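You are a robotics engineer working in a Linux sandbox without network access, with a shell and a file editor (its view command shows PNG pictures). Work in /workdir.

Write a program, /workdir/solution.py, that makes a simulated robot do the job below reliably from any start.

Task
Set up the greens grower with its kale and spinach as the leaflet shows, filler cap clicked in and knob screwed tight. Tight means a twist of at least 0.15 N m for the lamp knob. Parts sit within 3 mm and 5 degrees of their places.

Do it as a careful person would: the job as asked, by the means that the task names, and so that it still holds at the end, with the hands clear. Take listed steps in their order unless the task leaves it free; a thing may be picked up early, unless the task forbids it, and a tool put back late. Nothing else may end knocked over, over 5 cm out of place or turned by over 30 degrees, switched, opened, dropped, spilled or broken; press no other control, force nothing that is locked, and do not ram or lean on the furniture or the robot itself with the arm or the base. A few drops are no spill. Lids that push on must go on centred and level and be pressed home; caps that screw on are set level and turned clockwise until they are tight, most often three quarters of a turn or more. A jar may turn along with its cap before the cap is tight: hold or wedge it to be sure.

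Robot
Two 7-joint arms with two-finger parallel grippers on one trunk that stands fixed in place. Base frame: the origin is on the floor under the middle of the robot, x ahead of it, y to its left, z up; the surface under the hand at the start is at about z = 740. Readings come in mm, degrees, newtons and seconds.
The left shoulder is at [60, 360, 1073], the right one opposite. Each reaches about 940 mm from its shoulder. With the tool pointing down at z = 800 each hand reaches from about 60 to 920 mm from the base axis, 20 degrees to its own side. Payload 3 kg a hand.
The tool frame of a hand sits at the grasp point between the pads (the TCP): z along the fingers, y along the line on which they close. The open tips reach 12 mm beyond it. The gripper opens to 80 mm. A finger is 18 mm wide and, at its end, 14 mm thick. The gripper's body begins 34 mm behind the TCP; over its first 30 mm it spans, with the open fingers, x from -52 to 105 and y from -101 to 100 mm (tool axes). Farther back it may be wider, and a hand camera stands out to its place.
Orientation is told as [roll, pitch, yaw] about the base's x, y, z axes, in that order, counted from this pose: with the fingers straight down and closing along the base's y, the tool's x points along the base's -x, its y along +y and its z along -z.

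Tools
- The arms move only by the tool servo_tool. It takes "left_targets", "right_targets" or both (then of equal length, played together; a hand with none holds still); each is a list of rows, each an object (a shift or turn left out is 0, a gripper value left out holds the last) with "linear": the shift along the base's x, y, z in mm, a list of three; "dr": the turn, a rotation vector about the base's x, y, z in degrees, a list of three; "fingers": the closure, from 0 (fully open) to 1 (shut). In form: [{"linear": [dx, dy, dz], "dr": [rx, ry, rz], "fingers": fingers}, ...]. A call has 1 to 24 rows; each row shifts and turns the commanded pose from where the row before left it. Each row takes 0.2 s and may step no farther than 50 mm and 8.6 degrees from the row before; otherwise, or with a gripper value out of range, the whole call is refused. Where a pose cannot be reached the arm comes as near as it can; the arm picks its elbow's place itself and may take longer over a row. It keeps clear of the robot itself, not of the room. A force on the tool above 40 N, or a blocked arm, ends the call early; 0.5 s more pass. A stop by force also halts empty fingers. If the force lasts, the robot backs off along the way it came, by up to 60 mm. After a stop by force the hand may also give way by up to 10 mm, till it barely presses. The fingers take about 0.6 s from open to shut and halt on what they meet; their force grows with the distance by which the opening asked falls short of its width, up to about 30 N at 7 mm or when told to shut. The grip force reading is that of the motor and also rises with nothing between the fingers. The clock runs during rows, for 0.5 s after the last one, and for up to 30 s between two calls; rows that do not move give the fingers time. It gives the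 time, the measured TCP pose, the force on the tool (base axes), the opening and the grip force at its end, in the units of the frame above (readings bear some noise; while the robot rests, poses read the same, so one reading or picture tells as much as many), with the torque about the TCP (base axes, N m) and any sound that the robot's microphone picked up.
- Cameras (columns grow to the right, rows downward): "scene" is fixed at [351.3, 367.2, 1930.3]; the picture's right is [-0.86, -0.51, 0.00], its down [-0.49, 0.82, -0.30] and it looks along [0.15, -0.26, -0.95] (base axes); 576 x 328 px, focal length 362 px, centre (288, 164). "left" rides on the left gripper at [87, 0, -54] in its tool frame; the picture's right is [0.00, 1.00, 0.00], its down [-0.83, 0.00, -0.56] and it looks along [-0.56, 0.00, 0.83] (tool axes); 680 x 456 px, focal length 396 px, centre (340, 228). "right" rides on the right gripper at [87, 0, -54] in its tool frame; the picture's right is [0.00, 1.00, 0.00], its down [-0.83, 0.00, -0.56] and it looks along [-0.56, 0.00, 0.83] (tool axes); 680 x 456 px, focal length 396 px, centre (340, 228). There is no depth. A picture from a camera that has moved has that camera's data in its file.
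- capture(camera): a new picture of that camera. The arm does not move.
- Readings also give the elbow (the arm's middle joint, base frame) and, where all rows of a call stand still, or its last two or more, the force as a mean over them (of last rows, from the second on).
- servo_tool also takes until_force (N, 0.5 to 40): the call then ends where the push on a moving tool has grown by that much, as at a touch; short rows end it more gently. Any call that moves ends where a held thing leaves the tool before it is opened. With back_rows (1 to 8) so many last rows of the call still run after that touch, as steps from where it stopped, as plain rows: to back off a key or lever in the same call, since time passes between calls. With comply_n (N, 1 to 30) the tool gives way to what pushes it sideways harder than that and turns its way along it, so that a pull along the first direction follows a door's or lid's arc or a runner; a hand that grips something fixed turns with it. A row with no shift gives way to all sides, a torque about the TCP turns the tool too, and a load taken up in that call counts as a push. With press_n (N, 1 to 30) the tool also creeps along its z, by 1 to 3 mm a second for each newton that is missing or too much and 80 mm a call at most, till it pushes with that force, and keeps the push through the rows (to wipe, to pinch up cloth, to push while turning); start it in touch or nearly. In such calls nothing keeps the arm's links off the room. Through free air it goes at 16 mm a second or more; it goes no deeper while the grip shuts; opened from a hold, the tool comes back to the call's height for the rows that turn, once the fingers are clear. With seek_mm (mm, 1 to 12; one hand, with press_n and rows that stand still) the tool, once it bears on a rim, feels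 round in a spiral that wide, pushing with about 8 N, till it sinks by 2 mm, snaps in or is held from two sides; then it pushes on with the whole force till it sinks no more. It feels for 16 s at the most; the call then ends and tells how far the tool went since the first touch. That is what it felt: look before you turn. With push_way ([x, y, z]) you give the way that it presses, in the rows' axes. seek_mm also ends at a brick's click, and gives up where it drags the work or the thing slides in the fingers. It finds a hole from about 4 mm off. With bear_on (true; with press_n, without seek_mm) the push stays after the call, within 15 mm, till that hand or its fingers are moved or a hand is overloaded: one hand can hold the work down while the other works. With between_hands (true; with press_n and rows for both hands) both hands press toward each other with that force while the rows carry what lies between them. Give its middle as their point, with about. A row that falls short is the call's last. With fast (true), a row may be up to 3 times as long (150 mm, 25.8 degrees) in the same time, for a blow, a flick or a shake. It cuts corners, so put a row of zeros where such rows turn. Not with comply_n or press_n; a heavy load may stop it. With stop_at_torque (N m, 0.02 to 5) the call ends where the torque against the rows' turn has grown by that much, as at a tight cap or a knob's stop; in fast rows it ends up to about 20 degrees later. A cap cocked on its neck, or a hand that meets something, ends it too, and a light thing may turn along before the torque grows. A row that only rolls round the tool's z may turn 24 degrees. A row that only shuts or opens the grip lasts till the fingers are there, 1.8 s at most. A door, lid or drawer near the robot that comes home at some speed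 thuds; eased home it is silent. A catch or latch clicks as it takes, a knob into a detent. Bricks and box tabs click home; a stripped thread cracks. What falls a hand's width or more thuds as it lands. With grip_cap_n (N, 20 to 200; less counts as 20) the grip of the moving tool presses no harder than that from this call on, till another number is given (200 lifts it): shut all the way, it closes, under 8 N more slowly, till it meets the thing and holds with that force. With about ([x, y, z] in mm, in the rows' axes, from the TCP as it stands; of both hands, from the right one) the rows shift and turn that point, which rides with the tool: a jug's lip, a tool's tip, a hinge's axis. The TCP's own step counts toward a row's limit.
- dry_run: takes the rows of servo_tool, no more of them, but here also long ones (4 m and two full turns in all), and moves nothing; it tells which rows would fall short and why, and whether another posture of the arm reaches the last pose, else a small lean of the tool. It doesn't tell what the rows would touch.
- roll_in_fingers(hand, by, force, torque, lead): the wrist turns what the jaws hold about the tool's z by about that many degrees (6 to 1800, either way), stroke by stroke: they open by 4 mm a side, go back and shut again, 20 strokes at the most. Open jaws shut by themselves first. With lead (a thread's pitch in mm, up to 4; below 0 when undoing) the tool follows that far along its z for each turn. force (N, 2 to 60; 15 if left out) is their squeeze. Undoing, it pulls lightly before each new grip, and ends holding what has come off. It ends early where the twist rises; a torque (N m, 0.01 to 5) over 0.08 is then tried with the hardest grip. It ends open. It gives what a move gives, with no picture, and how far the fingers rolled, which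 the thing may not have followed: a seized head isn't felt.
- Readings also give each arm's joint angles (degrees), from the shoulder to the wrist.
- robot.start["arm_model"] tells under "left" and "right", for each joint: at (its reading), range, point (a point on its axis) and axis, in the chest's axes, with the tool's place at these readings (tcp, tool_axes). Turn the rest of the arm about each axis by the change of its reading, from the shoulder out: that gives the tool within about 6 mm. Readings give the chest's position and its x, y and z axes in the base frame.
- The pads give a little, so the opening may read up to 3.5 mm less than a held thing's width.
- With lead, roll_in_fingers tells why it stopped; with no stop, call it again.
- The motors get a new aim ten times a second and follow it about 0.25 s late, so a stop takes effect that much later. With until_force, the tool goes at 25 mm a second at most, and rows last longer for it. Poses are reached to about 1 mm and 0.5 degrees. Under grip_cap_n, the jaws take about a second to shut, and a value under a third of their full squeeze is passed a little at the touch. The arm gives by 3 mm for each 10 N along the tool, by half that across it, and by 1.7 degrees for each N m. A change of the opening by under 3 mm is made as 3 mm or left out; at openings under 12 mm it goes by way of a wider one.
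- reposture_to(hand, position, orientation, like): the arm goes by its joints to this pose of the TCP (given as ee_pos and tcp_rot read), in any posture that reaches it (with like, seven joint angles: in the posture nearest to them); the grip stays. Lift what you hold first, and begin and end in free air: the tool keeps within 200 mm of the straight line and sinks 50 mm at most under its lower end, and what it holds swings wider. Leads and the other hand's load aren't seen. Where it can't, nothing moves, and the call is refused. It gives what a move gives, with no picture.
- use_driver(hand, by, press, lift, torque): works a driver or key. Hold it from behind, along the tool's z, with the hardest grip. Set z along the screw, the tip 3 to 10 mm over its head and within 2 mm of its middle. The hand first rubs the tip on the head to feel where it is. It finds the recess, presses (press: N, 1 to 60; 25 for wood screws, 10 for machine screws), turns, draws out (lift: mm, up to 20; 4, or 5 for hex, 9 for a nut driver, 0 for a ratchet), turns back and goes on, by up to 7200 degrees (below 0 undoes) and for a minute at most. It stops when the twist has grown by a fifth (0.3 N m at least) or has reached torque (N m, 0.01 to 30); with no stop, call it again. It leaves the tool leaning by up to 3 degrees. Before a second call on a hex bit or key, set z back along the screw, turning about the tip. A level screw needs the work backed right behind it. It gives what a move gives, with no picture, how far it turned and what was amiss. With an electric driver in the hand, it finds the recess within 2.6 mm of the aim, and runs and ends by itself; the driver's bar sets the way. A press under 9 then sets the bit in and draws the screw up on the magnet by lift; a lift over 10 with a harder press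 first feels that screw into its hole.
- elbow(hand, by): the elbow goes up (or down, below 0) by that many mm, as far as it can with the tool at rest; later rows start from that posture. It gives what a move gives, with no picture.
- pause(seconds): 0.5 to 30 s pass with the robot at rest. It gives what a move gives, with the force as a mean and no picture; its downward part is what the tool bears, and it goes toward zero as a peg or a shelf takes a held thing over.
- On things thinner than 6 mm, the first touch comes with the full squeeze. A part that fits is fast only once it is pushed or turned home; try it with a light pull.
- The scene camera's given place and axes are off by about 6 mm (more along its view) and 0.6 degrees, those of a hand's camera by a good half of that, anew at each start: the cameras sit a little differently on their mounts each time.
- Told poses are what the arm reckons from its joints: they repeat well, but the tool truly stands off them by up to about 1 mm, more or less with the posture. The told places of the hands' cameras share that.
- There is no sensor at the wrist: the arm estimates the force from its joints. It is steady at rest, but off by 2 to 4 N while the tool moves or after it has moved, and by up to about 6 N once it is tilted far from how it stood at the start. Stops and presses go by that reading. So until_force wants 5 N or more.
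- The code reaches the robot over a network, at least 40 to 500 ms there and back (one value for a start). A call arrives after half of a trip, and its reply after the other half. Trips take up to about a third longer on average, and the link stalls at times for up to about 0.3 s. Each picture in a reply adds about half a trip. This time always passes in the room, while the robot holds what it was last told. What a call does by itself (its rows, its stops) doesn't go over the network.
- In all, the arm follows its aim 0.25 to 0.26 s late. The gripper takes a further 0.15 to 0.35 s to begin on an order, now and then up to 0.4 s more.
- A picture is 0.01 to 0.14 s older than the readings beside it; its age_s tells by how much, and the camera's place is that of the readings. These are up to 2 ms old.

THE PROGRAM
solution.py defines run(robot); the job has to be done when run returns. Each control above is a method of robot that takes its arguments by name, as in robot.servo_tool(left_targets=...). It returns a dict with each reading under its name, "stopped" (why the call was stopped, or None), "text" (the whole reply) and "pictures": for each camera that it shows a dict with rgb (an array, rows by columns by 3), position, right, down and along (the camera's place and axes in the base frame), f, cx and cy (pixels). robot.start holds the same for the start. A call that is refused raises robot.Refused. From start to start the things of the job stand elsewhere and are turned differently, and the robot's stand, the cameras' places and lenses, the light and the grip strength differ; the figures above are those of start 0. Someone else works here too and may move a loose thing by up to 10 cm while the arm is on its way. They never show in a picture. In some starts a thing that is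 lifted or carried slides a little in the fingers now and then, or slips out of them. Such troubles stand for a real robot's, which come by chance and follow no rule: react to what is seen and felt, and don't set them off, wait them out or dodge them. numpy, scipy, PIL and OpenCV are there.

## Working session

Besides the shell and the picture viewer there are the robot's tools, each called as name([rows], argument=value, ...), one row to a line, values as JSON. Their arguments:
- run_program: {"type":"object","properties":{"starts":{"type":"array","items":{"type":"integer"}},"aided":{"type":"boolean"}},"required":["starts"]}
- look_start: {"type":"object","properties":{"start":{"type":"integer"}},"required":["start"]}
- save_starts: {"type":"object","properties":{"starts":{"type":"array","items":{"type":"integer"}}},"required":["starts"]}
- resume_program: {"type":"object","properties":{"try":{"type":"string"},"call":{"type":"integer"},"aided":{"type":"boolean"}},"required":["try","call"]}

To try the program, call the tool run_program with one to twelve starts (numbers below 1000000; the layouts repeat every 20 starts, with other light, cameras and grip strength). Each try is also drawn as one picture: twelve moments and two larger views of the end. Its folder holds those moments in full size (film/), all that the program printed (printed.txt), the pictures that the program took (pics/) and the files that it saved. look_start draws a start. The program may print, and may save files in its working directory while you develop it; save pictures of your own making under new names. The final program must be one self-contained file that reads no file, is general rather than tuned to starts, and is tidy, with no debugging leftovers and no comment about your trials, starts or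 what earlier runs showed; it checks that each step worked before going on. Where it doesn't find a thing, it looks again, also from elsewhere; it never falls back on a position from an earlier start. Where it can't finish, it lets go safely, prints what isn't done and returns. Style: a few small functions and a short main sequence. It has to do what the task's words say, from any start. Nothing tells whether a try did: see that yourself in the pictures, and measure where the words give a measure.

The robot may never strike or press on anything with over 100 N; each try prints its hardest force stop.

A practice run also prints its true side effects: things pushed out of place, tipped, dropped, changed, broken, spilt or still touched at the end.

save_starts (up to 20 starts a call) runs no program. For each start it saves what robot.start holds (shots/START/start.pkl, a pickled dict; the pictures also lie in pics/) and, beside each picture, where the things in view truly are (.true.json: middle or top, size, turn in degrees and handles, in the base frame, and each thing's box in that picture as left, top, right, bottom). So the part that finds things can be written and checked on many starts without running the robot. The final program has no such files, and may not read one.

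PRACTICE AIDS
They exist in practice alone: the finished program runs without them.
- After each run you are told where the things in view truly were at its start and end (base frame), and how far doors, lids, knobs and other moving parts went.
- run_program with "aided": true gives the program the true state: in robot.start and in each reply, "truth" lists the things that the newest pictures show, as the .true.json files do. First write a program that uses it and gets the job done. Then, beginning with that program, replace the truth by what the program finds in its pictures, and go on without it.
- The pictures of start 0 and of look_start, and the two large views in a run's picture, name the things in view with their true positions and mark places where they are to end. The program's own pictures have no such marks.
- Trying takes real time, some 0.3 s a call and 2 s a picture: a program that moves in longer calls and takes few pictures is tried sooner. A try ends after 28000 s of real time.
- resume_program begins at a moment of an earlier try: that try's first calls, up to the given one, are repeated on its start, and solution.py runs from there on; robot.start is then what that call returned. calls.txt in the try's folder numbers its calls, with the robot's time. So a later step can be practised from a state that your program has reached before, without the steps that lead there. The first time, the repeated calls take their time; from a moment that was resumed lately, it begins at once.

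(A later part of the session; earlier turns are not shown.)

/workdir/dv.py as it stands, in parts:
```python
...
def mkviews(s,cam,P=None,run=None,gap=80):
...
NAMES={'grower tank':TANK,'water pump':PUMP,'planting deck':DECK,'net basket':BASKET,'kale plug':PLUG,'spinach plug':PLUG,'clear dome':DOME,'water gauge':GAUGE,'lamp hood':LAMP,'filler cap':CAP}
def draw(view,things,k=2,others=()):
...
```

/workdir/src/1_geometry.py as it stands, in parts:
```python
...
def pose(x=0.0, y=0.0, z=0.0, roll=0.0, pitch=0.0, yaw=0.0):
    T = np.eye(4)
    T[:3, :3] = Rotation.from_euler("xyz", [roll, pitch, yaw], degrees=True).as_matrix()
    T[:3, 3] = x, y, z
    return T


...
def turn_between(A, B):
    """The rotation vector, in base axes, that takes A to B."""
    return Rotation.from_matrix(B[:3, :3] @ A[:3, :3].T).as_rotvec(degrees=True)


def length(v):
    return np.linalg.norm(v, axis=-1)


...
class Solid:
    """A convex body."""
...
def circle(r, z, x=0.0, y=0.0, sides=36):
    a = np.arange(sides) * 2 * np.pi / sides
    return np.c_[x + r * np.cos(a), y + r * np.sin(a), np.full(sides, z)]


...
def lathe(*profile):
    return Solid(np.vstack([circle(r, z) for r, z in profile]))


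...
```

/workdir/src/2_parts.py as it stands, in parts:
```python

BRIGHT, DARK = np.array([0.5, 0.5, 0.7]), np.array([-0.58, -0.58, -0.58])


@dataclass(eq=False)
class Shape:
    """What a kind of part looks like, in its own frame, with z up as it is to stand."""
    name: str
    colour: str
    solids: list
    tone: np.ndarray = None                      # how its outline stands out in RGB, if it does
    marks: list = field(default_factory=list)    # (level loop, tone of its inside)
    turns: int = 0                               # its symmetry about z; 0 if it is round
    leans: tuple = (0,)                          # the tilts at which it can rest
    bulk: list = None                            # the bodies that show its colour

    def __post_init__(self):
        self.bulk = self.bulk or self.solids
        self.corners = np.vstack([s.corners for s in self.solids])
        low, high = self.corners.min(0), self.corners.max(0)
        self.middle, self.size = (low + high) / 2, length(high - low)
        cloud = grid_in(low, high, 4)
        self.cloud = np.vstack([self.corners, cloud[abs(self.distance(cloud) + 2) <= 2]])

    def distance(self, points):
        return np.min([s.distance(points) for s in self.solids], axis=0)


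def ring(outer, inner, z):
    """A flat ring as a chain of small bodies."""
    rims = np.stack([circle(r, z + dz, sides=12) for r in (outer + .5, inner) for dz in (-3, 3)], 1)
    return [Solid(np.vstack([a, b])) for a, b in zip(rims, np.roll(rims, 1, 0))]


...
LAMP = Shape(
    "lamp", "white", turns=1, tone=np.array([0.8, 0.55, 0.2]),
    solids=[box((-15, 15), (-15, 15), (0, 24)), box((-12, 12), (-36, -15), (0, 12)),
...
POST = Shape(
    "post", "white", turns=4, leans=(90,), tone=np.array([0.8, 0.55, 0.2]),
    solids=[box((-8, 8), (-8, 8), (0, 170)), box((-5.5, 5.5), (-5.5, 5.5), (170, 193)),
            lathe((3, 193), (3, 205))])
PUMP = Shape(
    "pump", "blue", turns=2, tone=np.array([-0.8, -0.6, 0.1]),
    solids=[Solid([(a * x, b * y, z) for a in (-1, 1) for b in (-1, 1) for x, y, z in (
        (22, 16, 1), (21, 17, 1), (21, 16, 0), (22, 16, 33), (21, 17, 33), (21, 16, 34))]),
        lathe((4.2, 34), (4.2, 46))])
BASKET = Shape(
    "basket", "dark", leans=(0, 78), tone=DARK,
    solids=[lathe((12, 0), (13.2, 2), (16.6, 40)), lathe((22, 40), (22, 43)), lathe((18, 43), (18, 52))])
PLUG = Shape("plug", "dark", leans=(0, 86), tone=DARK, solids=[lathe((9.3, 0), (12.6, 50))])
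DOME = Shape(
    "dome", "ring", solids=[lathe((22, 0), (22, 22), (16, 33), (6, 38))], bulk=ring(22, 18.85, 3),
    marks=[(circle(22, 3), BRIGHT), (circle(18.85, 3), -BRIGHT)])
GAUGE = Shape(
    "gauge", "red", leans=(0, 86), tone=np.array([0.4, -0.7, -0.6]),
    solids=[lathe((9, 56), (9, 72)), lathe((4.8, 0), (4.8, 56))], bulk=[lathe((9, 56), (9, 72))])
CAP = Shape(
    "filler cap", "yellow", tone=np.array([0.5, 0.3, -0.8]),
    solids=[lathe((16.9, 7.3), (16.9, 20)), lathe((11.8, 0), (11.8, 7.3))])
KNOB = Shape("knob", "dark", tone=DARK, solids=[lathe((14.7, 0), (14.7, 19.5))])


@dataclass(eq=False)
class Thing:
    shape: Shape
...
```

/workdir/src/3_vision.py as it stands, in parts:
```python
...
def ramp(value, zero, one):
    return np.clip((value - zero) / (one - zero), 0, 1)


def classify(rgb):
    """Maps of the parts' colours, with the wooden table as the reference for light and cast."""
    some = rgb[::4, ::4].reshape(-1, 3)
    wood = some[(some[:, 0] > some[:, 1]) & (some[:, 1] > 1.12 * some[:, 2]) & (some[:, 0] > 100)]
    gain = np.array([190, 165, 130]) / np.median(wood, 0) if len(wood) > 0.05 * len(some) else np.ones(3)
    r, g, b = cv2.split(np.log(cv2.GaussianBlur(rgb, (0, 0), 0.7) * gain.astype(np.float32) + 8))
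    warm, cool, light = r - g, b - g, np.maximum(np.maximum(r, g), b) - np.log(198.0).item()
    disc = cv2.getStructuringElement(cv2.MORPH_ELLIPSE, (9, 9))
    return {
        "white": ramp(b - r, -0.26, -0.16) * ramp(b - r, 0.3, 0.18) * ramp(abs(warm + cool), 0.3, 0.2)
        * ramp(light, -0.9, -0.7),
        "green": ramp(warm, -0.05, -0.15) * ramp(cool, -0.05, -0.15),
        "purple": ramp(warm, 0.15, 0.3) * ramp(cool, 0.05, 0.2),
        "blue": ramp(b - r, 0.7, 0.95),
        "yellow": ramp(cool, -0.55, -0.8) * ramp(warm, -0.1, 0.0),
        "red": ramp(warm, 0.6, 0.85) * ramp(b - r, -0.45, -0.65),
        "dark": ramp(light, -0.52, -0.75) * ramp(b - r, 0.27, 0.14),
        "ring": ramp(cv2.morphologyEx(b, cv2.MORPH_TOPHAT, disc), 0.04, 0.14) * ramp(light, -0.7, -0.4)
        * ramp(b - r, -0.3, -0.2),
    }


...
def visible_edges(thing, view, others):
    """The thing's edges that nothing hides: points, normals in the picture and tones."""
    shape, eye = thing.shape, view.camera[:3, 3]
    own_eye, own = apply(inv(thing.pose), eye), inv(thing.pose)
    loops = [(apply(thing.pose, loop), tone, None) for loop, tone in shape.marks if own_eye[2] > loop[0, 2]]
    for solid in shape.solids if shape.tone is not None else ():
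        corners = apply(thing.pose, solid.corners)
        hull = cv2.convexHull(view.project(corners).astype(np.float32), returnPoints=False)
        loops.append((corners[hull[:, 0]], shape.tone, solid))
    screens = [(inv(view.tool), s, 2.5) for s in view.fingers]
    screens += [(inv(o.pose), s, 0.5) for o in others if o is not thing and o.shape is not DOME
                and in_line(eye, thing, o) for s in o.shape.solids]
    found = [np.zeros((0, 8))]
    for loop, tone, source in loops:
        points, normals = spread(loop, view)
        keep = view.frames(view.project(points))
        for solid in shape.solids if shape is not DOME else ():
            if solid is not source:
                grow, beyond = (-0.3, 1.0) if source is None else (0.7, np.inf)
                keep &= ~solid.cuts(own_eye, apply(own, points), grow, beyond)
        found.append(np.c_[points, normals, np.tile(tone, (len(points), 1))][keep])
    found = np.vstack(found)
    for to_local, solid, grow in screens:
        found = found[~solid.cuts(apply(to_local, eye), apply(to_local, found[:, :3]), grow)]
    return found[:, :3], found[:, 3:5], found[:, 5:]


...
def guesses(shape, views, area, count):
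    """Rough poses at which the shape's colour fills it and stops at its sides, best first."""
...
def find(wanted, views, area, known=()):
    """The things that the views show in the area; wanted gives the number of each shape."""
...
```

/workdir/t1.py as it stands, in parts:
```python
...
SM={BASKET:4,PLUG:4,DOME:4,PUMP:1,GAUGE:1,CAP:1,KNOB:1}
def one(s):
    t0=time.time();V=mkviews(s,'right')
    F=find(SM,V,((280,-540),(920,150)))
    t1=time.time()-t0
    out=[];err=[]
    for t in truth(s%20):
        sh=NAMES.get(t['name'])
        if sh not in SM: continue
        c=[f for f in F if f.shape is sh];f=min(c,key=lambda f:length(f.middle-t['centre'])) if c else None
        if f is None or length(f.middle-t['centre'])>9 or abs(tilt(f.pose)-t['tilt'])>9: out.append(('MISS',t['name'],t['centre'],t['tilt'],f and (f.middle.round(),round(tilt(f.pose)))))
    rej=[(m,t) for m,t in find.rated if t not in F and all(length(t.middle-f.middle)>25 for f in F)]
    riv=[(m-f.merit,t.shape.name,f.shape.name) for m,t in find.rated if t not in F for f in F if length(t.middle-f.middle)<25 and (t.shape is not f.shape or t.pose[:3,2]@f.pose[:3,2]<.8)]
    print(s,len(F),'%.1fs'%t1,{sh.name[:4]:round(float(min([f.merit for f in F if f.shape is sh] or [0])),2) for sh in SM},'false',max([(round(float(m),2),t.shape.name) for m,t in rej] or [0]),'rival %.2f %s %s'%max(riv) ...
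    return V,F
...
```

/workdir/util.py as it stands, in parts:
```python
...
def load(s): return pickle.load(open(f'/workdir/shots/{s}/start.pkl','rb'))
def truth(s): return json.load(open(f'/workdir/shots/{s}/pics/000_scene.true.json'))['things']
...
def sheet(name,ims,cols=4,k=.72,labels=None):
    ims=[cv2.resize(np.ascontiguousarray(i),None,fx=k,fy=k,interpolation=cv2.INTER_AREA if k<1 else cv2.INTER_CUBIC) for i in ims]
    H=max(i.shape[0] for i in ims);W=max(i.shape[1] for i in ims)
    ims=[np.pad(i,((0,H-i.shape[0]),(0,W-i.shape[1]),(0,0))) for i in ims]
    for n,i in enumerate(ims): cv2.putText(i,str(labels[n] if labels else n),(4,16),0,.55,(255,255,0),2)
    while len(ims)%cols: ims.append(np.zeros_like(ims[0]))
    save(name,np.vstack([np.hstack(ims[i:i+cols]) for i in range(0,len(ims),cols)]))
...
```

View /workdir/v/a.png

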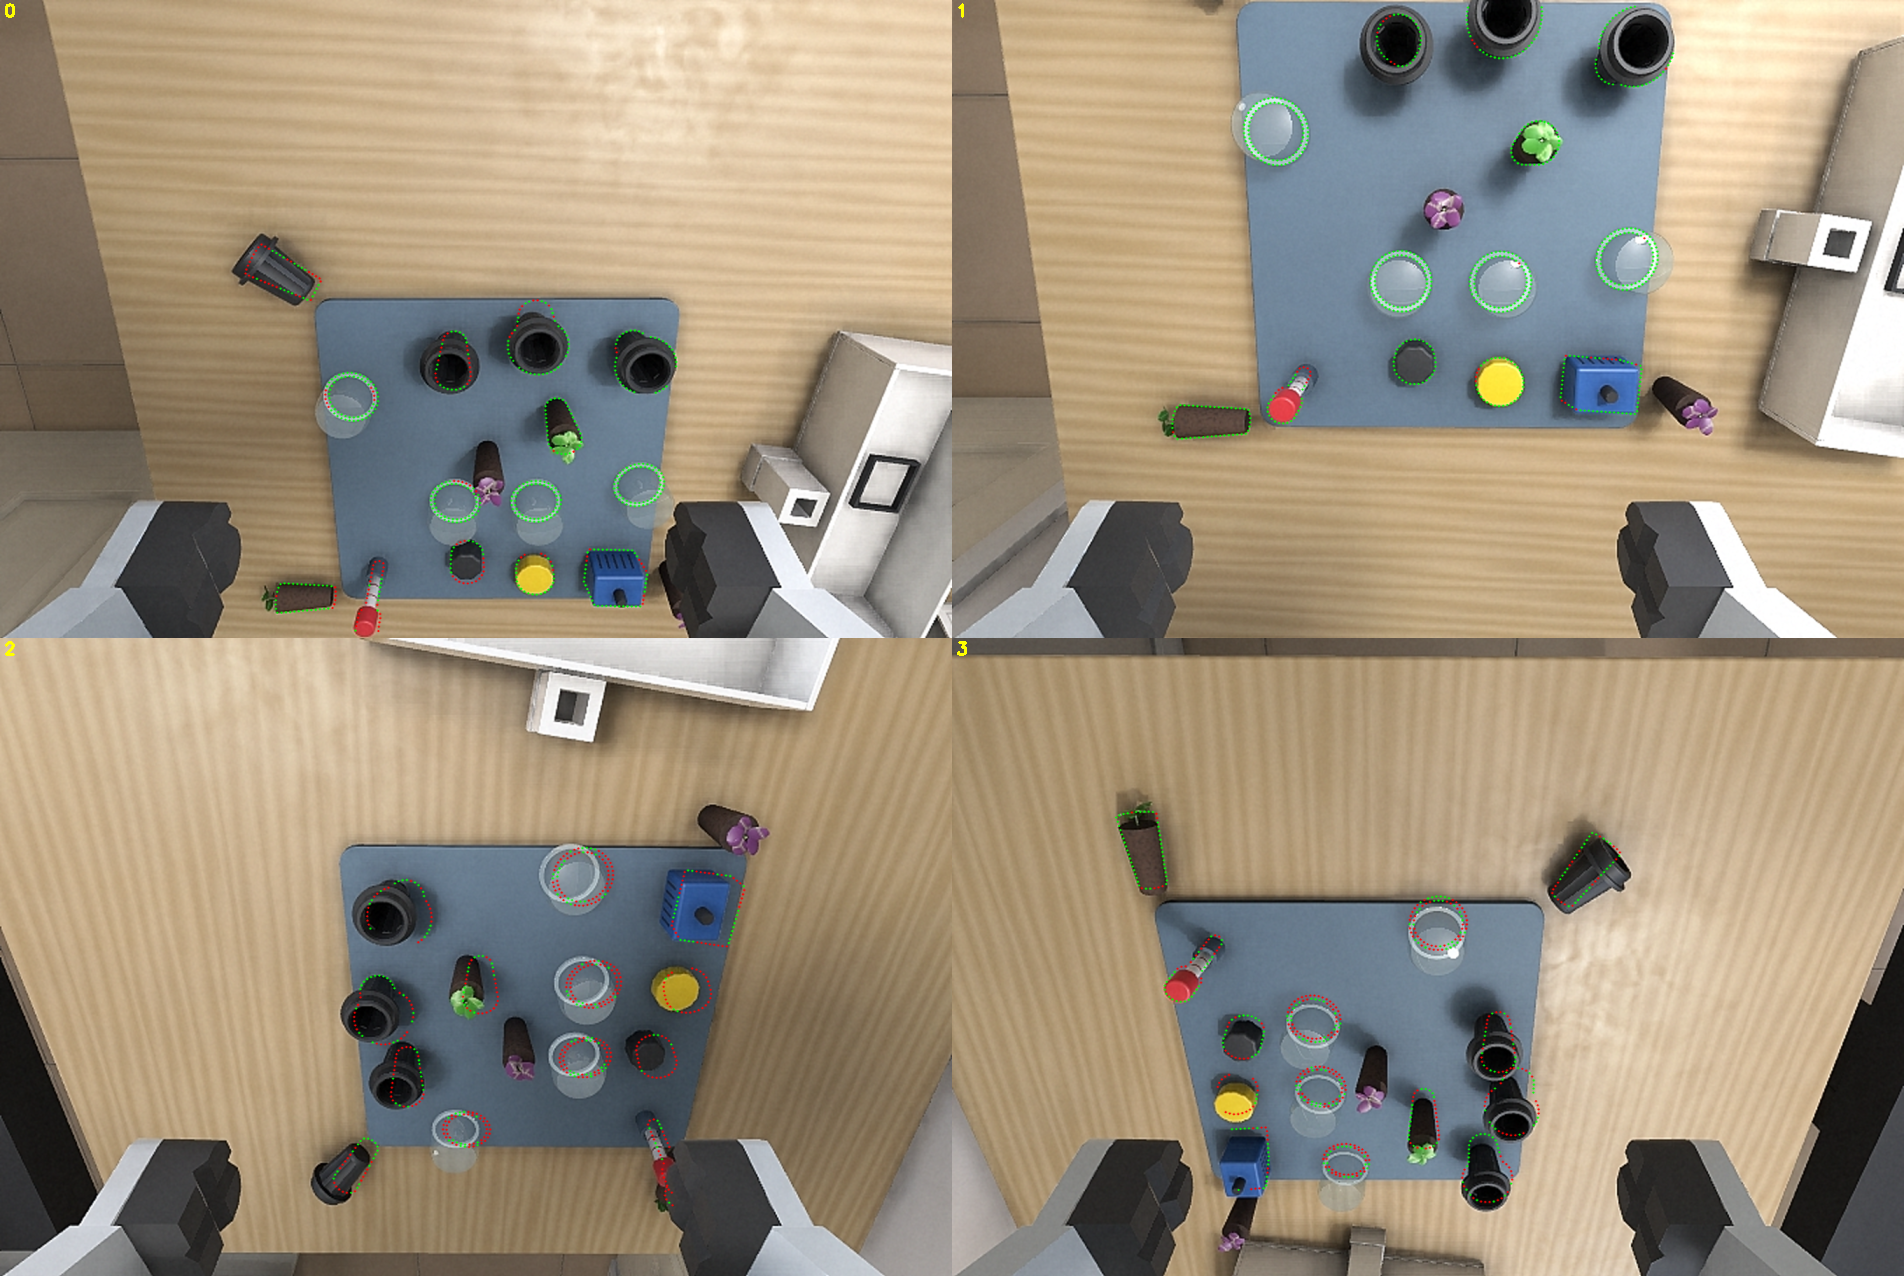

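```bash
cd /workdir; python3 - <<'EOF'
s=open('t1.py').read()
s=s.replace("    F=find(SM","    cal(s,V)\n    F=find(SM")
s=s.replace("def one(s):",'''def cal(s,V):
    try: V[0].mount[:]=pickle.load(open(f'cache/m{s}.pkl','rb'));return
    except Exception: pass
    F=[]
    for t in truth(s%20):
        sh=NAMES.get(t['name'])
        if sh in (DOME,BASKET,TANK) and t['tilt']==0:
            T=pose(*t['centre'],yaw=t['yaw']);T=T@pose(0,-18*(sh is TANK),-t['size'][2]/2);F.append(Thing(sh,T))
    fit(F,V,(2,2,1,.3,.3,1),F,reaches=(12,12,8,6,4,3,2,2),calibrate=True)
    print('   mount',V[0].mount.round(2),np.round([f.support for f in F],2))
    pickle.dump(V[0].mount,open(f'cache/m{s}.pkl','wb'))
def one(s):''')
open('t1.py','w').write(s)
EOF
mkdir -p cache; python3 t1.py 20 23 27 37
```

```text
   mount [-2.46 -2.13  3.3   0.03 -0.04 -0.08] [0.98 0.97 0.99 0.9  1.   0.92 0.98 0.98]
20 15 3.4s {'bask': 0.8, 'plug': 0.56, 'dome': 0.69, 'pump': 0.0, 'gaug': 0.65, 'fill': 0.98, 'knob': 0.87} false (0.36, 'knob') rival -0.21 knob plug [('MISS', 'water pump', [762.0, -115.0, 771.0], 0, None)]
   mount [-0.34  3.55  2.18 -0.07  0.26  0.15] [0.99 0.95 0.86 1.   0.92 0.97 0.99]
23 15 3.3s {'bask': 0.78, 'plug': 0.57, 'dome': 0.83, 'pump': 0.0, 'gaug': 0.63, 'fill': 0.99, 'knob': 0.89} false (0.17, 'pump') rival -0.22 plug basket [('MISS', 'water pump', [813.0, -82.0, 771.0], 0, None)]
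   mount [ 1.25 -1.32  3.79  0.17 -0.09 -0.06] [0.82 0.92 0.97 0.89 1.   0.97 0.96 0.94 0.99]
27 15 3.5s {'bask': 0.82, 'plug': 0.6, 'dome': 0.91, 'pump': 0.0, 'gaug': 0.59, 'fill': 0.94, 'knob': 0.89} false (0.2, 'pump') rival -0.25 plug basket [('MISS', 'water pump', [775.0, -76.0, 767.0], 16, None)]
   mount [ 4.01 -1.18  1.18  0.5   0.17 -0.19] [0.93 0.97 0.99 0.95 0.99 0.93 0.97 0.98]
37 15 3.4s {'bask': 0.83, 'plug': 0.6, 'dome': 0.96, 'pump': 0.0, 'gaug': 0.7, 'fill': 0.95, 'knob': 0.91} false (0.34, 'plug') rival -0.22 knob plug [('MISS', 'water pump', [763.0, -82.0, 771.0], 0, None)]
```

View /workdir/v/a.png

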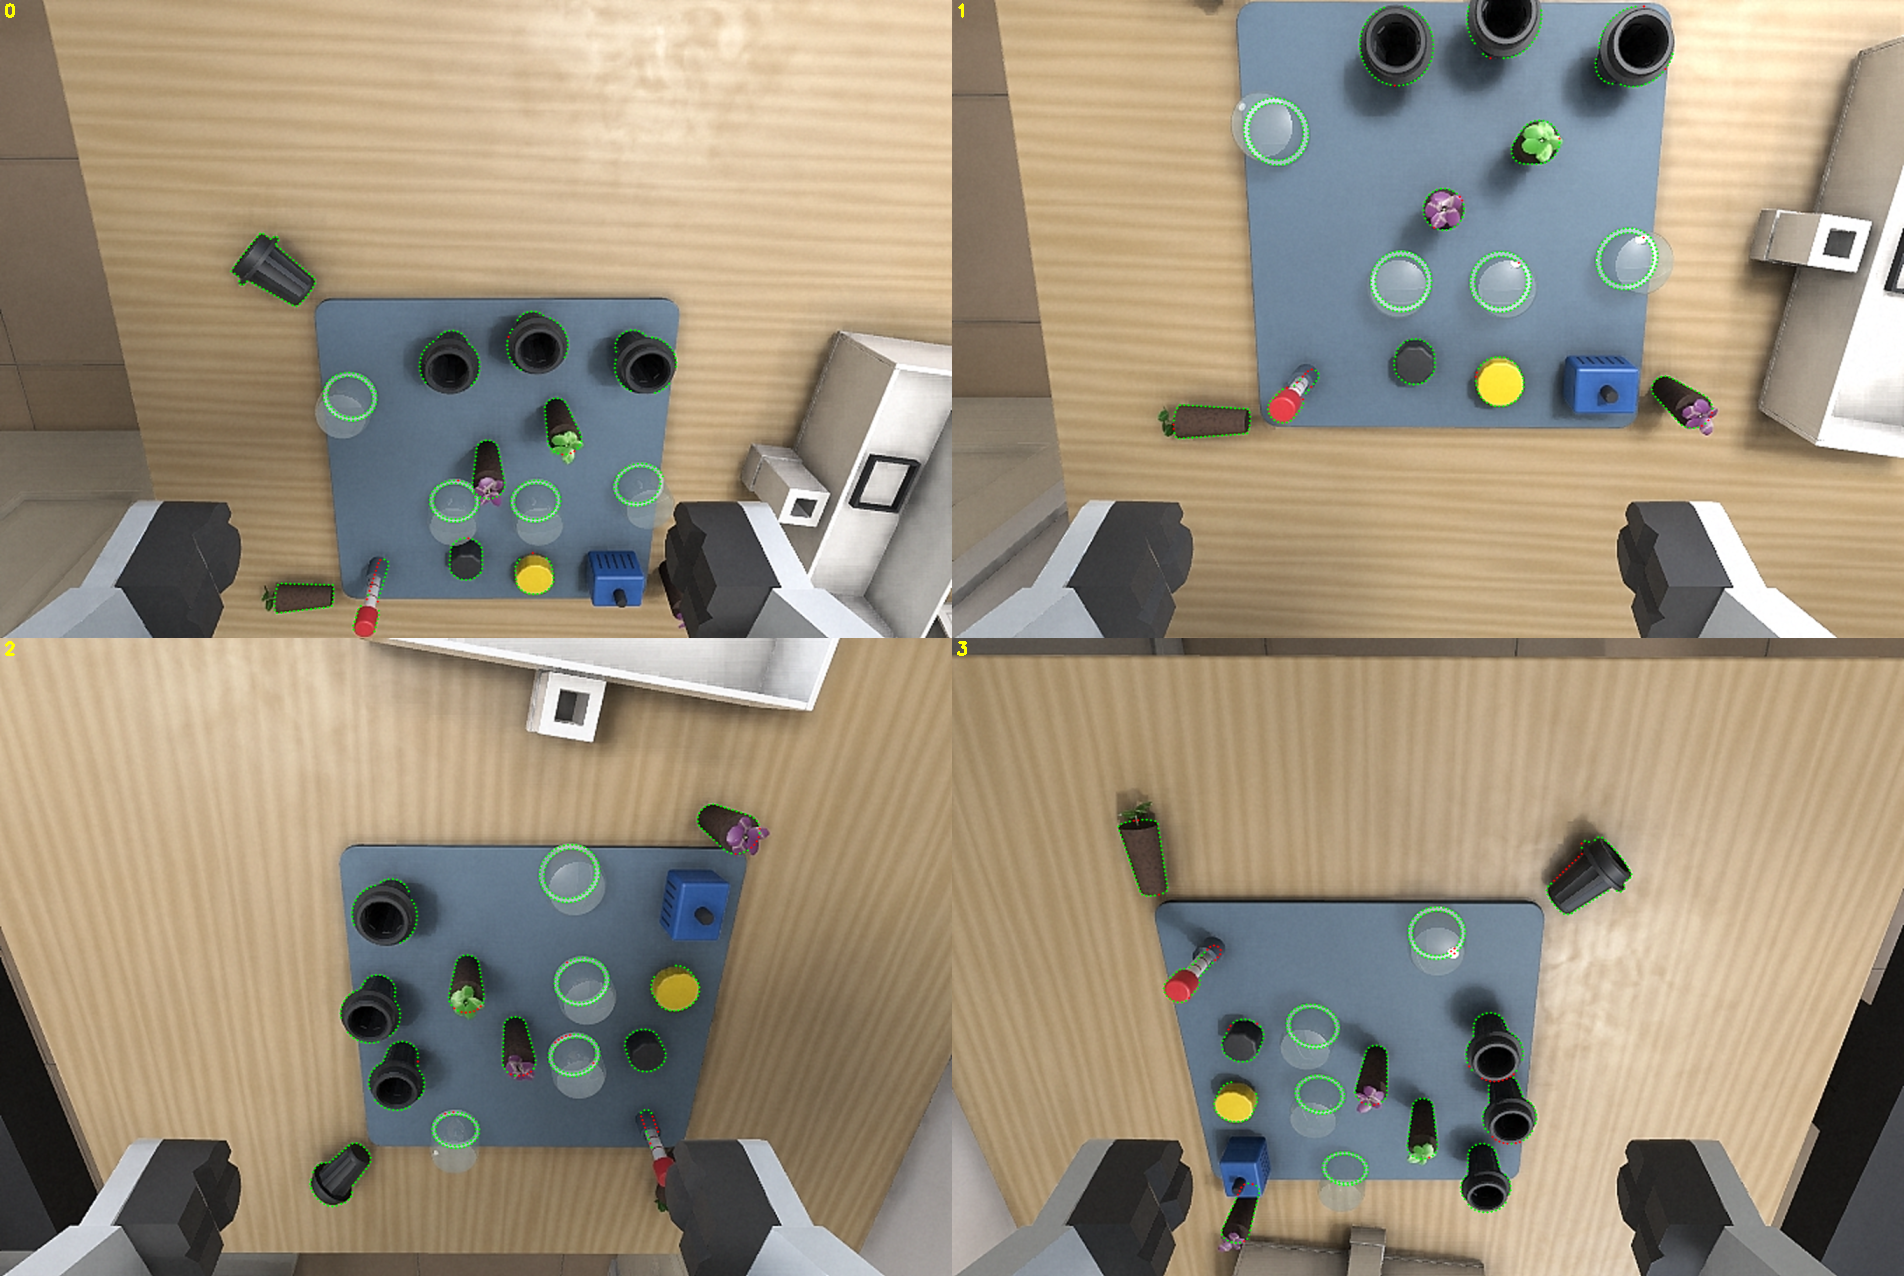

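```bash
cd /workdir; python3 - <<'EOF'
s=open('src/2_parts.py').read()
s=s.replace('''    tone: np.ndarray = None                      # how its outline stands out in RGB, if it does
''','''    tones: list = ()                             # how the first solids' outlines stand out in RGB
''')
s=s.replace('''"lamp", "white", turns=1, tone=np.array([0.8, 0.55, 0.2]),''','''"lamp", "white", turns=1, tones=[PALE] * 3,''')
s=s.replace('''leans=(90,), tone=np.array([0.8, 0.55, 0.2]),''','''leans=(90,), tones=[PALE] * 2,''')
s=s.replace('''BRIGHT, DARK = np.array([0.5, 0.5, 0.7]), np.array([-0.58, -0.58, -0.58])''','''BRIGHT, PALE, DARK = np.array([[0.5, 0.5, 0.7], [0.8, 0.55, 0.2], [-0.58, -0.58, -0.58]])''')
s=s[:s.index('PUMP = Shape')]+'''PUMP = Shape(
    "pump", "blue", turns=2, tones=[(-0.8, -0.6, 0.1)], bulk=[box((-22, 22), (-17, 17), (0, 34))],
    solids=[Solid([(a * x, b * y, z) for a in (-1, 1) for b in (-1, 1) for x, y, z in (
        (22, 16, 1), (21, 17, 1), (21, 16, 0), (22, 16, 33), (21, 17, 33), (21, 16, 34))]),
        lathe((4.2, 34), (4.2, 46))])
BASKET = Shape(
    "basket", "dark", leans=(0, 78), tones=[DARK] * 3,
    solids=[lathe((12, 0), (13.2, 2), (16.6, 40)), lathe((22, 40), (22, 43)), lathe((18, 43), (18, 52))])
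LEAVES = lathe((9, 54), (13, 60), (11, 65))
PLUG = Shape(
    "plug", "dark", leans=(0, 86), tones=[DARK], bulk=[lathe((9.3, 0), (12.2, 44))],
    solids=[lathe((9.3, 0), (12.6, 50)), LEAVES])
DOME = Shape(
    "dome", "ring", solids=[lathe((22, 0), (22, 22), (16, 33), (6, 38))], bulk=ring(22, 18.85, 3),
    marks=[(circle(22, 3), BRIGHT), (circle(18.85, 3), -BRIGHT)])
GAUGE = Shape(
    "gauge", "red", leans=(0, 86), tones=[(0.4, -0.7, -0.6), BRIGHT], bulk=[lathe((9, 56), (9, 72))],
    solids=[lathe((9, 56), (9, 72)), lathe((4.8, 0), (4.8, 56))])
CAP = Shape(
    "filler cap", "yellow", tones=[(0.5, 0.3, -0.8)] * 2,
    solids=[lathe((16.9, 7.3), (16.9, 20)), lathe((11.8, 0), (11.8, 7.3))])
KNOB = Shape("knob", "dark", tones=[DARK], solids=[lathe((14.7, 0), (14.7, 19.5))])
'''+s[s.index('\n\n@dataclass(eq=False)\nclass Thing'):]
open('src/2_parts.py','w').write(s)
s=open('src/3_vision.py').read()
s=s.replace("for solid in shape.solids if shape.tone is not None else ():","for solid, tone in zip(shape.solids, shape.tones):").replace("shape.tone, solid))","tone, solid))")
s=s.replace('ramp(b - r, 0.7, 0.95)','ramp(b - r, 0.62, 0.85)')
open('src/3_vision.py','w').write(s)
EOF
python3 t1.py $(seq 20 29) > o1.txt & python3 t1.py $(seq 30 39) > o2.txt; wait; grep -v mount o1.txt o2.txt -h
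```

```text
20 16 4.6s {'bask': 0.8, 'plug': 0.63, 'dome': 0.69, 'pump': 0.66, 'gaug': 0.79, 'fill': 0.98, 'knob': 0.87} false (0.36, 'knob') rival -0.27 plug basket [('MISS', 'kale plug', [662.0, -82.0, 765.0], 0, (array([662., -82., 775.]), 0)), ('MISS', 'kale plug', [617.0, -132.0, 773.0], 0, (array([ 618., -132.,  782.]), 0)), ('MISS', 'spinach plug', [713.0, -364.0, 773.0], 0, (array([ 714., -365.,  783.]), 0)), ('MISS', 'spinach plug', [620.0, -171.0, 773.0], 0, (array([ 621., -172.,  783.]), 0))]
21 16 5.7s {'bask': 0.8, 'plug': 0.72, 'dome': 0.97, 'pump': 0.63, 'gaug': 0.81, 'fill': 0.99, 'knob': 0.94} false (0.48, 'knob') rival -0.28 knob basket [('MISS', 'kale plug', [544.0, -315.0, 773.0], 0, (array([ 545., -314.,  783.]), 0)), ('MISS', 'kale plug', [578.0, -133.0, 765.0], 0, (array([ 579., -132.,  775.]), 0)), ('MISS', 'spinach plug', [494.0, -462.0, 751.0], 86, (array([ 496., -476.,  753.]), 82)), ('MISS', 'spinach plug', [567.0, -254.0, 773.0], 0, (array([ 568., -253.,  783.]), 0))]
22 16 5.1s {'bask': 0.77, 'plug': 0.68, 'dome': 0.95, 'pump': 0.69, 'gaug': 0.8, 'fill': 0.93, 'knob': 0.78} false (0.41, 'plug') rival -0.24 knob basket [('MISS', 'kale plug', [704.0, -204.0, 773.0], 0, (array([ 704., -203.,  783.]), 1)), ('MISS', 'kale plug', [561.0, -1.0, 773.0], 0, (array([561.,   1., 784.]), 0)), ('MISS', 'spinach plug', [749.0, -274.0, 773.0], 0, (array([ 750., -273.,  783.]), 0)), ('MISS', 'spinach plug', [578.0, -62.0, 773.0], 0, (array([578., -60., 784.]), 0))]
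23 16 4.5s {'bask': 0.78, 'plug': 0.69, 'dome': 0.83, 'pump': 0.53, 'gaug': 0.81, 'fill': 0.99, 'knob': 0.89} false (0.29, 'plug') rival -0.15 plug basket [('MISS', 'kale plug', [667.0, -226.0, 773.0], 0, (array([ 667., -224.,  783.]), 0)), ('MISS', 'kale plug', [659.0, -76.0, 773.0], 0, (array([659., -74., 783.]), 0)), ('MISS', 'spinach plug', [660.0, -278.0, 773.0], 0, (array([ 660., -276.,  783.]), 0)), ('MISS', 'spinach plug', [667.0, -154.0, 773.0], 0, (array([ 667., -152.,  784.]), 0))]
24 16 5.3s {'bask': 0.78, 'plug': 0.66, 'dome': 0.93, 'pump': 0.57, 'gaug': 0.78, 'fill': 0.97, 'knob': 0.87} false (0.27, 'plug') rival -0.24 plug basket [('MISS', 'kale plug', [637.0, -135.0, 773.0], 0, (array([ 638., -135.,  783.]), 0)), ('MISS', 'kale plug', [624.0, -198.0, 773.0], 0, (array([ 625., -198.,  783.]), 0)), ('MISS', 'spinach plug', [626.0, -379.0, 773.0], 0, (array([ 627., -379.,  782.]), 1)), ('MISS', 'spinach plug', [639.0, -320.0, 773.0], 0, (array([ 640., -320.,  783.]), 0))]
25 16 4.8s {'bask': 0.8, 'plug': 0.71, 'dome': 0.93, 'pump': 0.38, 'gaug': 0.81, 'fill': 0.95, 'knob': 0.84} false (0.66, 'plug') rival -0.22 plug basket [('MISS', 'water pump', [813.0, -82.0, 771.0], 0, (array([818., -82., 768.]), 29)), ('MISS', 'kale plug', [667.0, -226.0, 773.0], 0, (array([ 667., -226.,  783.]), 0)), ('MISS', 'kale plug', [669.0, -92.0, 773.0], 0, (array([669., -92., 783.]), 0)), ('MISS', 'spinach plug', [653.0, -345.0, 765.0], 0, (array([ 653., -345.,  776.]), 0)), ('MISS', 'spinach plug', [648.0, -166.0, 773.0], 0, (array([ 667., -226.,  783.]), 0))]
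26 16 4.9s {'bask': 0.71, 'plug': 0.71, 'dome': 0.87, 'pump': 0.55, 'gaug': 0.63, 'fill': 0.96, 'knob': 0.76} false (0.26, 'basket') rival -0.30 plug basket [('MISS', 'kale plug', [571.0, -147.0, 773.0], 0, (array([ 570., -148.,  784.]), 0)), ('MISS', 'kale plug', [567.0, 18.0, 773.0], 0, (array([566.,  18., 784.]), 1)), ('MISS', 'spinach plug', [588.0, -60.0, 773.0], 0, (array([587., -61., 784.]), 0))]
27 16 3.9s {'bask': 0.82, 'plug': 0.67, 'dome': 0.91, 'pump': 0.61, 'gaug': 0.8, 'fill': 0.94, 'knob': 0.89} false (0.27, 'plug') rival -0.27 plug basket [('MISS', 'kale plug', [642.0, -267.0, 773.0], 0, (array([ 642., -269.,  784.]), 1)), ('MISS', 'kale plug', [633.0, -150.0, 773.0], 0, (array([ 633., -152.,  783.]), 1)), ('MISS', 'spinach plug', [596.0, -264.0, 773.0], 0, (array([ 596., -266.,  784.]), 0))]
28 16 5.2s {'bask': 0.82, 'plug': 0.72, 'dome': 0.85, 'pump': 0.52, 'gaug': 0.59, 'fill': 0.96, 'knob': 0.74} false (0.37, 'plug') rival -0.19 plug basket [('MISS', 'kale plug', [644.0, -50.0, 773.0], 0, (array([644., -49., 784.]), 0)), ('MISS', 'spinach plug', [844.0, -319.0, 751.0], 86, (array([ 844., -331.,  751.]), 88)), ('MISS', 'spinach plug', [667.0, -104.0, 773.0], 0, (array([ 667., -103.,  784.]), 0))]
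29 16 5.7s {'bask': 0.78, 'plug': 0.64, 'dome': 0.9, 'pump': 0.55, 'gaug': 0.75, 'fill': 0.97, 'knob': 0.83} false (0.19, 'plug') rival -0.27 knob basket [('MISS', 'kale plug', [567.0, -276.0, 773.0], 0, (array([ 568., -276.,  783.]), 0)), ('MISS', 'kale plug', [572.0, -174.0, 773.0], 0, (array([ 573., -174.,  783.]), 1)), ('MISS', 'spinach plug', [588.0, -324.0, 773.0], 0, (array([ 589., -324.,  783.]), 0)), ('MISS', 'spinach plug', [548.0, -234.0, 773.0], 0, (array([ 549., -234.,  784.]), 0))]
30 15 5.7s {'bask': 0.79, 'plug': 0.67, 'dome': 0.95, 'pump': 0.0, 'gaug': 0.59, 'fill': 0.83, 'knob': 0.73} false (0.27, 'pump') rival -0.20 plug basket [('MISS', 'water pump', [763.0, -132.0, 771.0], 0, None), ('MISS', 'kale plug', [617.0, -276.0, 773.0], 0, (array([ 617., -280.,  784.]), 0)), ('MISS', 'kale plug', [631.0, -113.0, 773.0], 0, (array([ 630., -117.,  782.]), 0)), ('MISS', 'spinach plug', [590.0, -360.0, 773.0], 0, (array([ 590., -364.,  785.]), 0)), ('MISS', 'spinach plug', [595.0, -193.0, 773.0], 0, (array([ 595., -198.,  783.]), 0))]
31 16 5.9s {'bask': 0.51, 'plug': 0.66, 'dome': 0.86, 'pump': 0.53, 'gaug': 0.77, 'fill': 0.82, 'knob': 0.87} false (0.66, 'plug') rival -0.06 plug basket [('MISS', 'water pump', [813.0, -32.0, 771.0], 0, (array([815., -32., 771.]), 18)), ('MISS', 'kale plug', [667.0, -176.0, 773.0], 0, (array([ 667., -176.,  783.]), 1)), ('MISS', 'kale plug', [676.0, -47.0, 773.0], 0, (array([676., -47., 784.]), 0)), ('MISS', 'spinach plug', [667.0, -248.0, 773.0], 0, (array([ 667., -248.,  783.]), 0)), ('MISS', 'net basket', [420.0, -38.0, 766.0], 0, (array([421., -43., 769.]), 10)), ('MISS', 'spinach plug', [660.0, -133.0, 773.0], 0, (array([ 667., -176.,  783.]), 1))]
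32 16 5.1s {'bask': 0.76, 'plug': 0.67, 'dome': 0.94, 'pump': 0.65, 'gaug': 0.74, 'fill': 0.94, 'knob': 0.82} false (0.33, 'plug') rival -0.08 plug plug [('MISS', 'kale plug', [542.0, -56.0, 773.0], 0, (array([541., -55., 784.]), 0)), ('MISS', 'kale plug', [725.0, 37.0, 765.0], 0, (array([724.,  38., 776.]), 0)), ('MISS', 'spinach plug', [788.0, -128.0, 751.0], 86, (array([ 799., -132.,  744.]), 90)), ('MISS', 'spinach plug', [553.0, -151.0, 773.0], 0, (array([ 552., -151.,  784.]), 0))]
33 16 5.2s {'bask': 0.75, 'plug': 0.7, 'dome': 0.77, 'pump': 0.53, 'gaug': 0.68, 'fill': 0.96, 'knob': 0.58} false (0.56, 'plug') rival -0.15 plug plug [('MISS', 'kale plug', [593.0, -293.0, 773.0], 0, (array([ 594., -293.,  784.]), 1)), ('MISS', 'kale plug', [568.0, -238.0, 773.0], 0, (array([ 569., -238.,  785.]), 1)), ('MISS', 'spinach plug', [757.0, -464.0, 751.0], 86, (array([ 761., -479.,  753.]), 86)), ('MISS', 'spinach plug', [544.0, -283.0, 773.0], 0, (array([ 545., -282.,  784.]), 1))]
34 16 5.5s {'bask': 0.84, 'plug': 0.69, 'dome': 0.95, 'pump': 0.58, 'gaug': 0.75, 'fill': 0.99, 'knob': 0.87} false (0.24, 'knob') rival -0.39 knob basket [('MISS', 'kale plug', [585.0, -270.0, 773.0], 0, (array([ 585., -271.,  783.]), 0)), ('MISS', 'kale plug', [552.0, -171.0, 773.0], 0, (array([ 552., -172.,  783.]), 0)), ('MISS', 'spinach plug', [567.0, -398.0, 773.0], 0, (array([ 567., -399.,  783.]), 0)), ('MISS', 'spinach plug', [553.0, -227.0, 773.0], 0, (array([ 553., -228.,  784.]), 0))]
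35 16 5.2s {'bask': 0.68, 'plug': 0.65, 'dome': 0.98, 'pump': 0.55, 'gaug': 0.77, 'fill': 0.94, 'knob': 0.88} false (0.2, 'plug') rival -0.21 plug basket [('MISS', 'kale plug', [617.0, -226.0, 773.0], 0, (array([ 617., -225.,  783.]), 1)), ('MISS', 'kale plug', [617.0, -82.0, 773.0], 0, (array([616., -81., 783.]), 0)), ('MISS', 'spinach plug', [563.0, -300.0, 773.0], 0, (array([ 563., -299.,  784.]), 1)), ('MISS', 'spinach plug', [604.0, -146.0, 773.0], 0, (array([ 603., -145.,  783.]), 0))]
36 15 4.8s {'bask': 0.8, 'plug': 0.73, 'dome': 0.97, 'pump': 0.63, 'gaug': 0.79, 'fill': 0.92, 'knob': 0.89} false (0.21, 'plug') rival -0.22 plug basket [('MISS', 'kale plug', [574.0, -170.0, 773.0], 0, (array([ 575., -169.,  783.]), 0)), ('MISS', 'kale plug', [581.0, 42.0, 773.0], 0, (array([564., -20., 783.]), 0)), ('MISS', 'spinach plug', [782.0, -141.0, 751.0], 86, (array([ 791., -141.,  752.]), 87)), ('MISS', 'spinach plug', [563.0, -21.0, 773.0], 0, (array([564., -20., 783.]), 0))]
37 16 4.4s {'bask': 0.83, 'plug': 0.68, 'dome': 0.96, 'pump': 0.61, 'gaug': 0.8, 'fill': 0.95, 'knob': 0.91} false (0.37, 'plug') rival -0.19 plug plug [('MISS', 'kale plug', [639.0, -197.0, 773.0], 0, (array([ 640., -197.,  782.]), 0)), ('MISS', 'kale plug', [774.0, -24.0, 765.0], 0, (array([774., -24., 774.]), 0)), ('MISS', 'spinach plug', [799.0, -369.0, 751.0], 86, (array([ 800., -385.,  752.]), 88)), ('MISS', 'spinach plug', [599.0, -140.0, 773.0], 0, (array([ 600., -140.,  782.]), 0))]
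38 16 5.6s {'bask': 0.74, 'plug': 0.75, 'dome': 0.94, 'pump': 0.56, 'gaug': 0.79, 'fill': 0.96, 'knob': 0.91} false (0.36, 'plug') rival -0.25 knob basket [('MISS', 'kale plug', [547.0, -238.0, 773.0], 0, (array([ 547., -237.,  783.]), 0)), ('MISS', 'kale plug', [567.0, -82.0, 773.0], 0, (array([567., -81., 783.]), 0)), ('MISS', 'spinach plug', [567.0, -298.0, 773.0], 0, (array([ 567., -297.,  783.]), 0)), ('MISS', 'spinach plug', [580.0, -154.0, 773.0], 0, (array([ 580., -153.,  783.]), 0))]
39 16 5.1s {'bask': 0.69, 'plug': 0.66, 'dome': 0.93, 'pump': 0.56, 'gaug': 0.75, 'fill': 0.94, 'knob': 0.85} false (0.29, 'knob') rival -0.17 plug basket [('MISS', 'water pump', [763.0, -132.0, 771.0], 0, (array([ 767., -132.,  769.]), 12)), ('MISS', 'kale plug', [601.0, -298.0, 773.0], 0, (array([ 601., -299.,  784.]), 1)), ('MISS', 'kale plug', [613.0, -110.0, 773.0], 0, (array([ 613., -111.,  783.]), 0)), ('MISS', 'spinach plug', [600.0, -361.0, 773.0], 0, (array([ 600., -361.,  784.]), 0)), ('MISS', 'spinach plug', [595.0, -217.0, 773.0], 0, (array([ 595., -218.,  783.]), 0))]
```

```bash
cd /workdir; cat > t2.py <<'EOF'
from dv import *
import sys
def one(s):
    t0=time.time();V=mkviews(s,'left');A=((300,-150),(920,680))
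    G=[]
    for sh in (TANK,DECK):
        g=guesses(sh,V,A,3);G.append(g[0])
    g0=[g.pose.copy() for g in G]
    fit(G,V,(8,8,2,.2,.2,5),G,reaches=(14,12,8,6,4,3,2,2),calibrate=True)
    F=find({TANK:1,DECK:1,LAMP:1,POST:1},V,A)
    t1=time.time()-t0
    o=[]
    for t in truth(s%20):
        sh=NAMES.get(t['name'])
        if sh in (TANK,DECK):
            T=pose(*t['centre'],yaw=t['yaw'])@(pose(0,-18,-35) if sh is TANK else pose(0,0,-5))
            if sh is DECK: D=T
            f=[f for f in F if f.shape is sh]
            g=g0[sh is DECK]
            o.append('%s g%d/%d '%(sh.name,length(g[:3,3]-T[:3,3]),length(turn_between(g,T)))+('%s %.1f m%.2f'%((f[0].pose[:3,3]-T[:3,3]).round(1),length(turn_between(T,f[0].pose)),f[0].merit) if f else 'MISS'))
    for sh in (LAMP,POST):
        f=[f for f in F if f.shape is sh]
        o.append('%s %s %s m%.2f'%(sh.name,(inv(D)@f[0].pose)[:3,3].round(),(inv(D)@f[0].pose)[:3,2 if sh is POST else 0].round(1),f[0].merit) if f else sh.name+' MISS')
    riv=max([(round(float(m-f.merit),2),t.shape.name) for m,t in find.rated for f in F if t.shape is f.shape and (length(t.middle-f.middle)>10 or length(turn_between(t.pose,f.pose))>30)] or [0])
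    print(s,'%.0fs'%t1,' | '.join(o),riv,flush=True)
    return V,F
if __name__=='__main__':
    for s in map(int,sys.argv[1:]): V,F=one(s)
    sheet('a',[draw(v,F,2,F) for v in V],2,.7)
EOF
python3 t2.py $(seq 20 29) > o1.txt & python3 t2.py $(seq 30 39) > o2.txt; wait; cat o1.txt o2.txt
```

```text
20 6s tank g17/180 [-1.5  0.8  2.3] 0.3 m0.99 | deck g6/179 [-1.2  0.6  1.2] 0.8 m0.85 | lamp [ -1. -94. -11.] [ 1. -0.  0.] m0.90 | post [-114. -213.    4.] [ 1. -0.  0.] m0.87 (-0.25, 'post')
21 6s tank g5/1 [0.4 0.5 0.5] 0.4 m0.99 | deck g5/178 [ 0.  -0.2  1.1] 0.5 m0.84 | lamp [  0. -92. -11.] [ 1. -0.  0.] m0.89 | post [205. 115.  -7.] [-1.  -0.1 -0. ] m0.53 (0.03, 'post')
22 6s tank g4/1 [-0.9  0.1 -2.2] 0.6 m0.94 | deck g5/178 [-2.1  0.3 -2. ] 0.6 m0.84 | lamp [ -0. -95. -14.] [1. 0. 0.] m0.91 | post [-104. -215.   -0.] [1. 0. 0.] m0.93 (-0.34, 'post')
23 6s tank g8/1 [ 0.7 -0.1  1.3] 0.5 m0.95 | deck g11/178 [ 1.  -0.3  1.4] 1.4 m0.79 | lamp [ -0. -92. -11.] [ 1. -0.  0.] m0.95 | post [189.  95.  -4.] [-1.  0.  0.] m0.58 (-0.17, 'post')
24 7s tank g8/176 [0.5 1.4 1.4] 0.2 m0.99 | deck g8/179 [-0.4  0.5  1.7] 1.1 m0.80 | lamp [ -0. -93. -11.] [1. 0. 0.] m0.90 | post [-104. -214.    4.] [1. 0. 0.] m0.78 (-0.25, 'post')
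25 6s tank g7/1 [ 1.  -0.   0.3] 0.3 m0.94 | deck g5/178 [ 0.5 -0.6  0.6] 1.3 m0.85 | lamp [  0. -92. -12.] [1. 0. 0.] m0.85 | post [215.  91.  -6.] [-1.  0.  0.] m0.59 (-0.01, 'post')
26 7s tank g6/179 [-0.3  1.1  1.2] 0.1 m0.98 | deck g7/178 [0.2 0.5 1.5] 0.8 m0.79 | lamp [ -0. -92. -11.] [1. 0. 0.] m0.80 | post [-105. -213.    3.] [1. 0. 0.] m0.96 (-0.4, 'post')
27 7s tank g20/4 [25.1 -5.2 -1.7] 4.5 m0.47 | deck g5/179 [-0.4  0.3  1.4] 0.8 m0.86 | lamp [ -0. -93. -11.] [1. 0. 0.] m0.90 | post [134. 106.  -6.] [-1.  0.  0.] m0.59 (-0.1, 'tank')
28 6s tank g6/178 [ 0.5  0.3 -0.4] 180.0 m0.60 | deck g5/179 [-0.6  0.  -0.1] 1.3 m0.71 | lamp [ -1. -94. -12.] [ 1. -0.  0.] m0.73 | post [-107. -213.    2.] [ 1. -0.  0.] m0.76 (-0.09, 'tank')
29 6s tank g4/178 [0.6 0.1 1.1] 0.1 m0.99 | deck g4/179 [-0.2  0.   1.4] 0.8 m0.84 | lamp [  1. -93. -10.] [1. 0. 0.] m0.89 | post [-103. -214.    4.] [1. 0. 0.] m0.97 (-0.31, 'tank')
30 6s tank g22/179 [-0.6  1.   0.7] 0.5 m0.98 | deck g8/179 [-0.7  0.2  0.8] 0.5 m0.85 | lamp [  0. -93. -11.] [1. 0. 0.] m0.93 | post [-104. -214.    3.] [1. 0. 0.] m0.82 (-0.24, 'post')
31 6s tank g6/0 [ 1.6 -0.9  1.4] 0.3 m1.00 | deck g4/179 [ 2.  -0.1  1.7] 1.4 m0.79 | lamp [ -2. -91. -11.] [ 1. -0.  0.] m0.96 | post [-107. -210.    4.] [ 1. -0.  0.] m0.65 (-0.04, 'post')
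32 6s tank g6/1 [-0.4 -0.6  0.7] 0.1 m0.92 | deck g5/179 [-0.4 -0.5  0.7] 0.7 m0.82 | lamp [ -0. -93. -11.] [ 1. -0.  0.] m0.90 | post [-106. -212.    3.] [ 1. -0.  0.] m0.89 (-0.33, 'post')
33 6s tank g18/163 [-0.4  1.6 -0.6] 1.0 m0.85 | deck g4/179 [-1.2 -0.6  0. ] 0.6 m0.85 | lamp MISS | post [-246.  126.  -14.] [ 1.  -0.1  0. ] m0.51 (-0.03, 'post')
34 6s tank g5/3 [ 0.2  0.3 -0.8] 0.3 m0.95 | deck g4/180 [-0.5  0.6  0.2] 0.3 m0.87 | lamp [  -1. -106.  -12.] [ 1. -0.  0.] m0.37 | post [-106. -213.    4.] [ 1. -0. -0.] m0.94 (-0.09, 'lamp')
35 6s tank g23/175 [  2.  -12.6  -1.5] 3.6 m0.60 | deck g4/178 [-0.3 -2.4  1.8] 1.2 m0.80 | lamp [  2. -93. -10.] [ 1. -0.  0.] m0.73 | post [-103. -213.    5.] [ 1. -0.  0.] m0.82 (-0.2, 'tank')
36 6s tank g7/1 [0.2 0.2 3. ] 0.2 m0.93 | deck g46/177 [ 0.7 -0.6  4.1] 0.9 m0.75 | lamp [  0. -92.  -8.] [ 1. -0.  0.] m0.70 | post [-106. -211.    3.] [ 1. -0.  0.] m0.95 (-0.39, 'post')
37 7s tank g13/179 [-0.1  0.5  1.7] 179.8 m0.46 | deck g5/178 [-0.9  0.6  2. ] 0.9 m0.80 | lamp [ -0. -94. -10.] [1. 0. 0.] m0.87 | post [-104. -214.    5.] [ 1.  0. -0.] m0.89 (-0.03, 'tank')
38 6s tank g6/178 [-0.6 -1.4  0.8] 0.4 m0.96 | deck g7/177 [-0.7 -1.5  0.7] 0.4 m0.82 | lamp [  1. -93. -11.] [ 1. -0.  0.] m0.84 | post [-121. -213.    4.] [ 1. -0. -0.] m0.80 (-0.28, 'post')
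39 6s tank g43/0 MISS | deck g9/179 [0.7 0.2 5.2] 1.4 m0.60 | lamp [  1. -90. -10.] [1. 0. 0.] m0.66 | post [-105. -212.    6.] [ 1.  0. -0.] m0.71 (-0.27, 'post')
```

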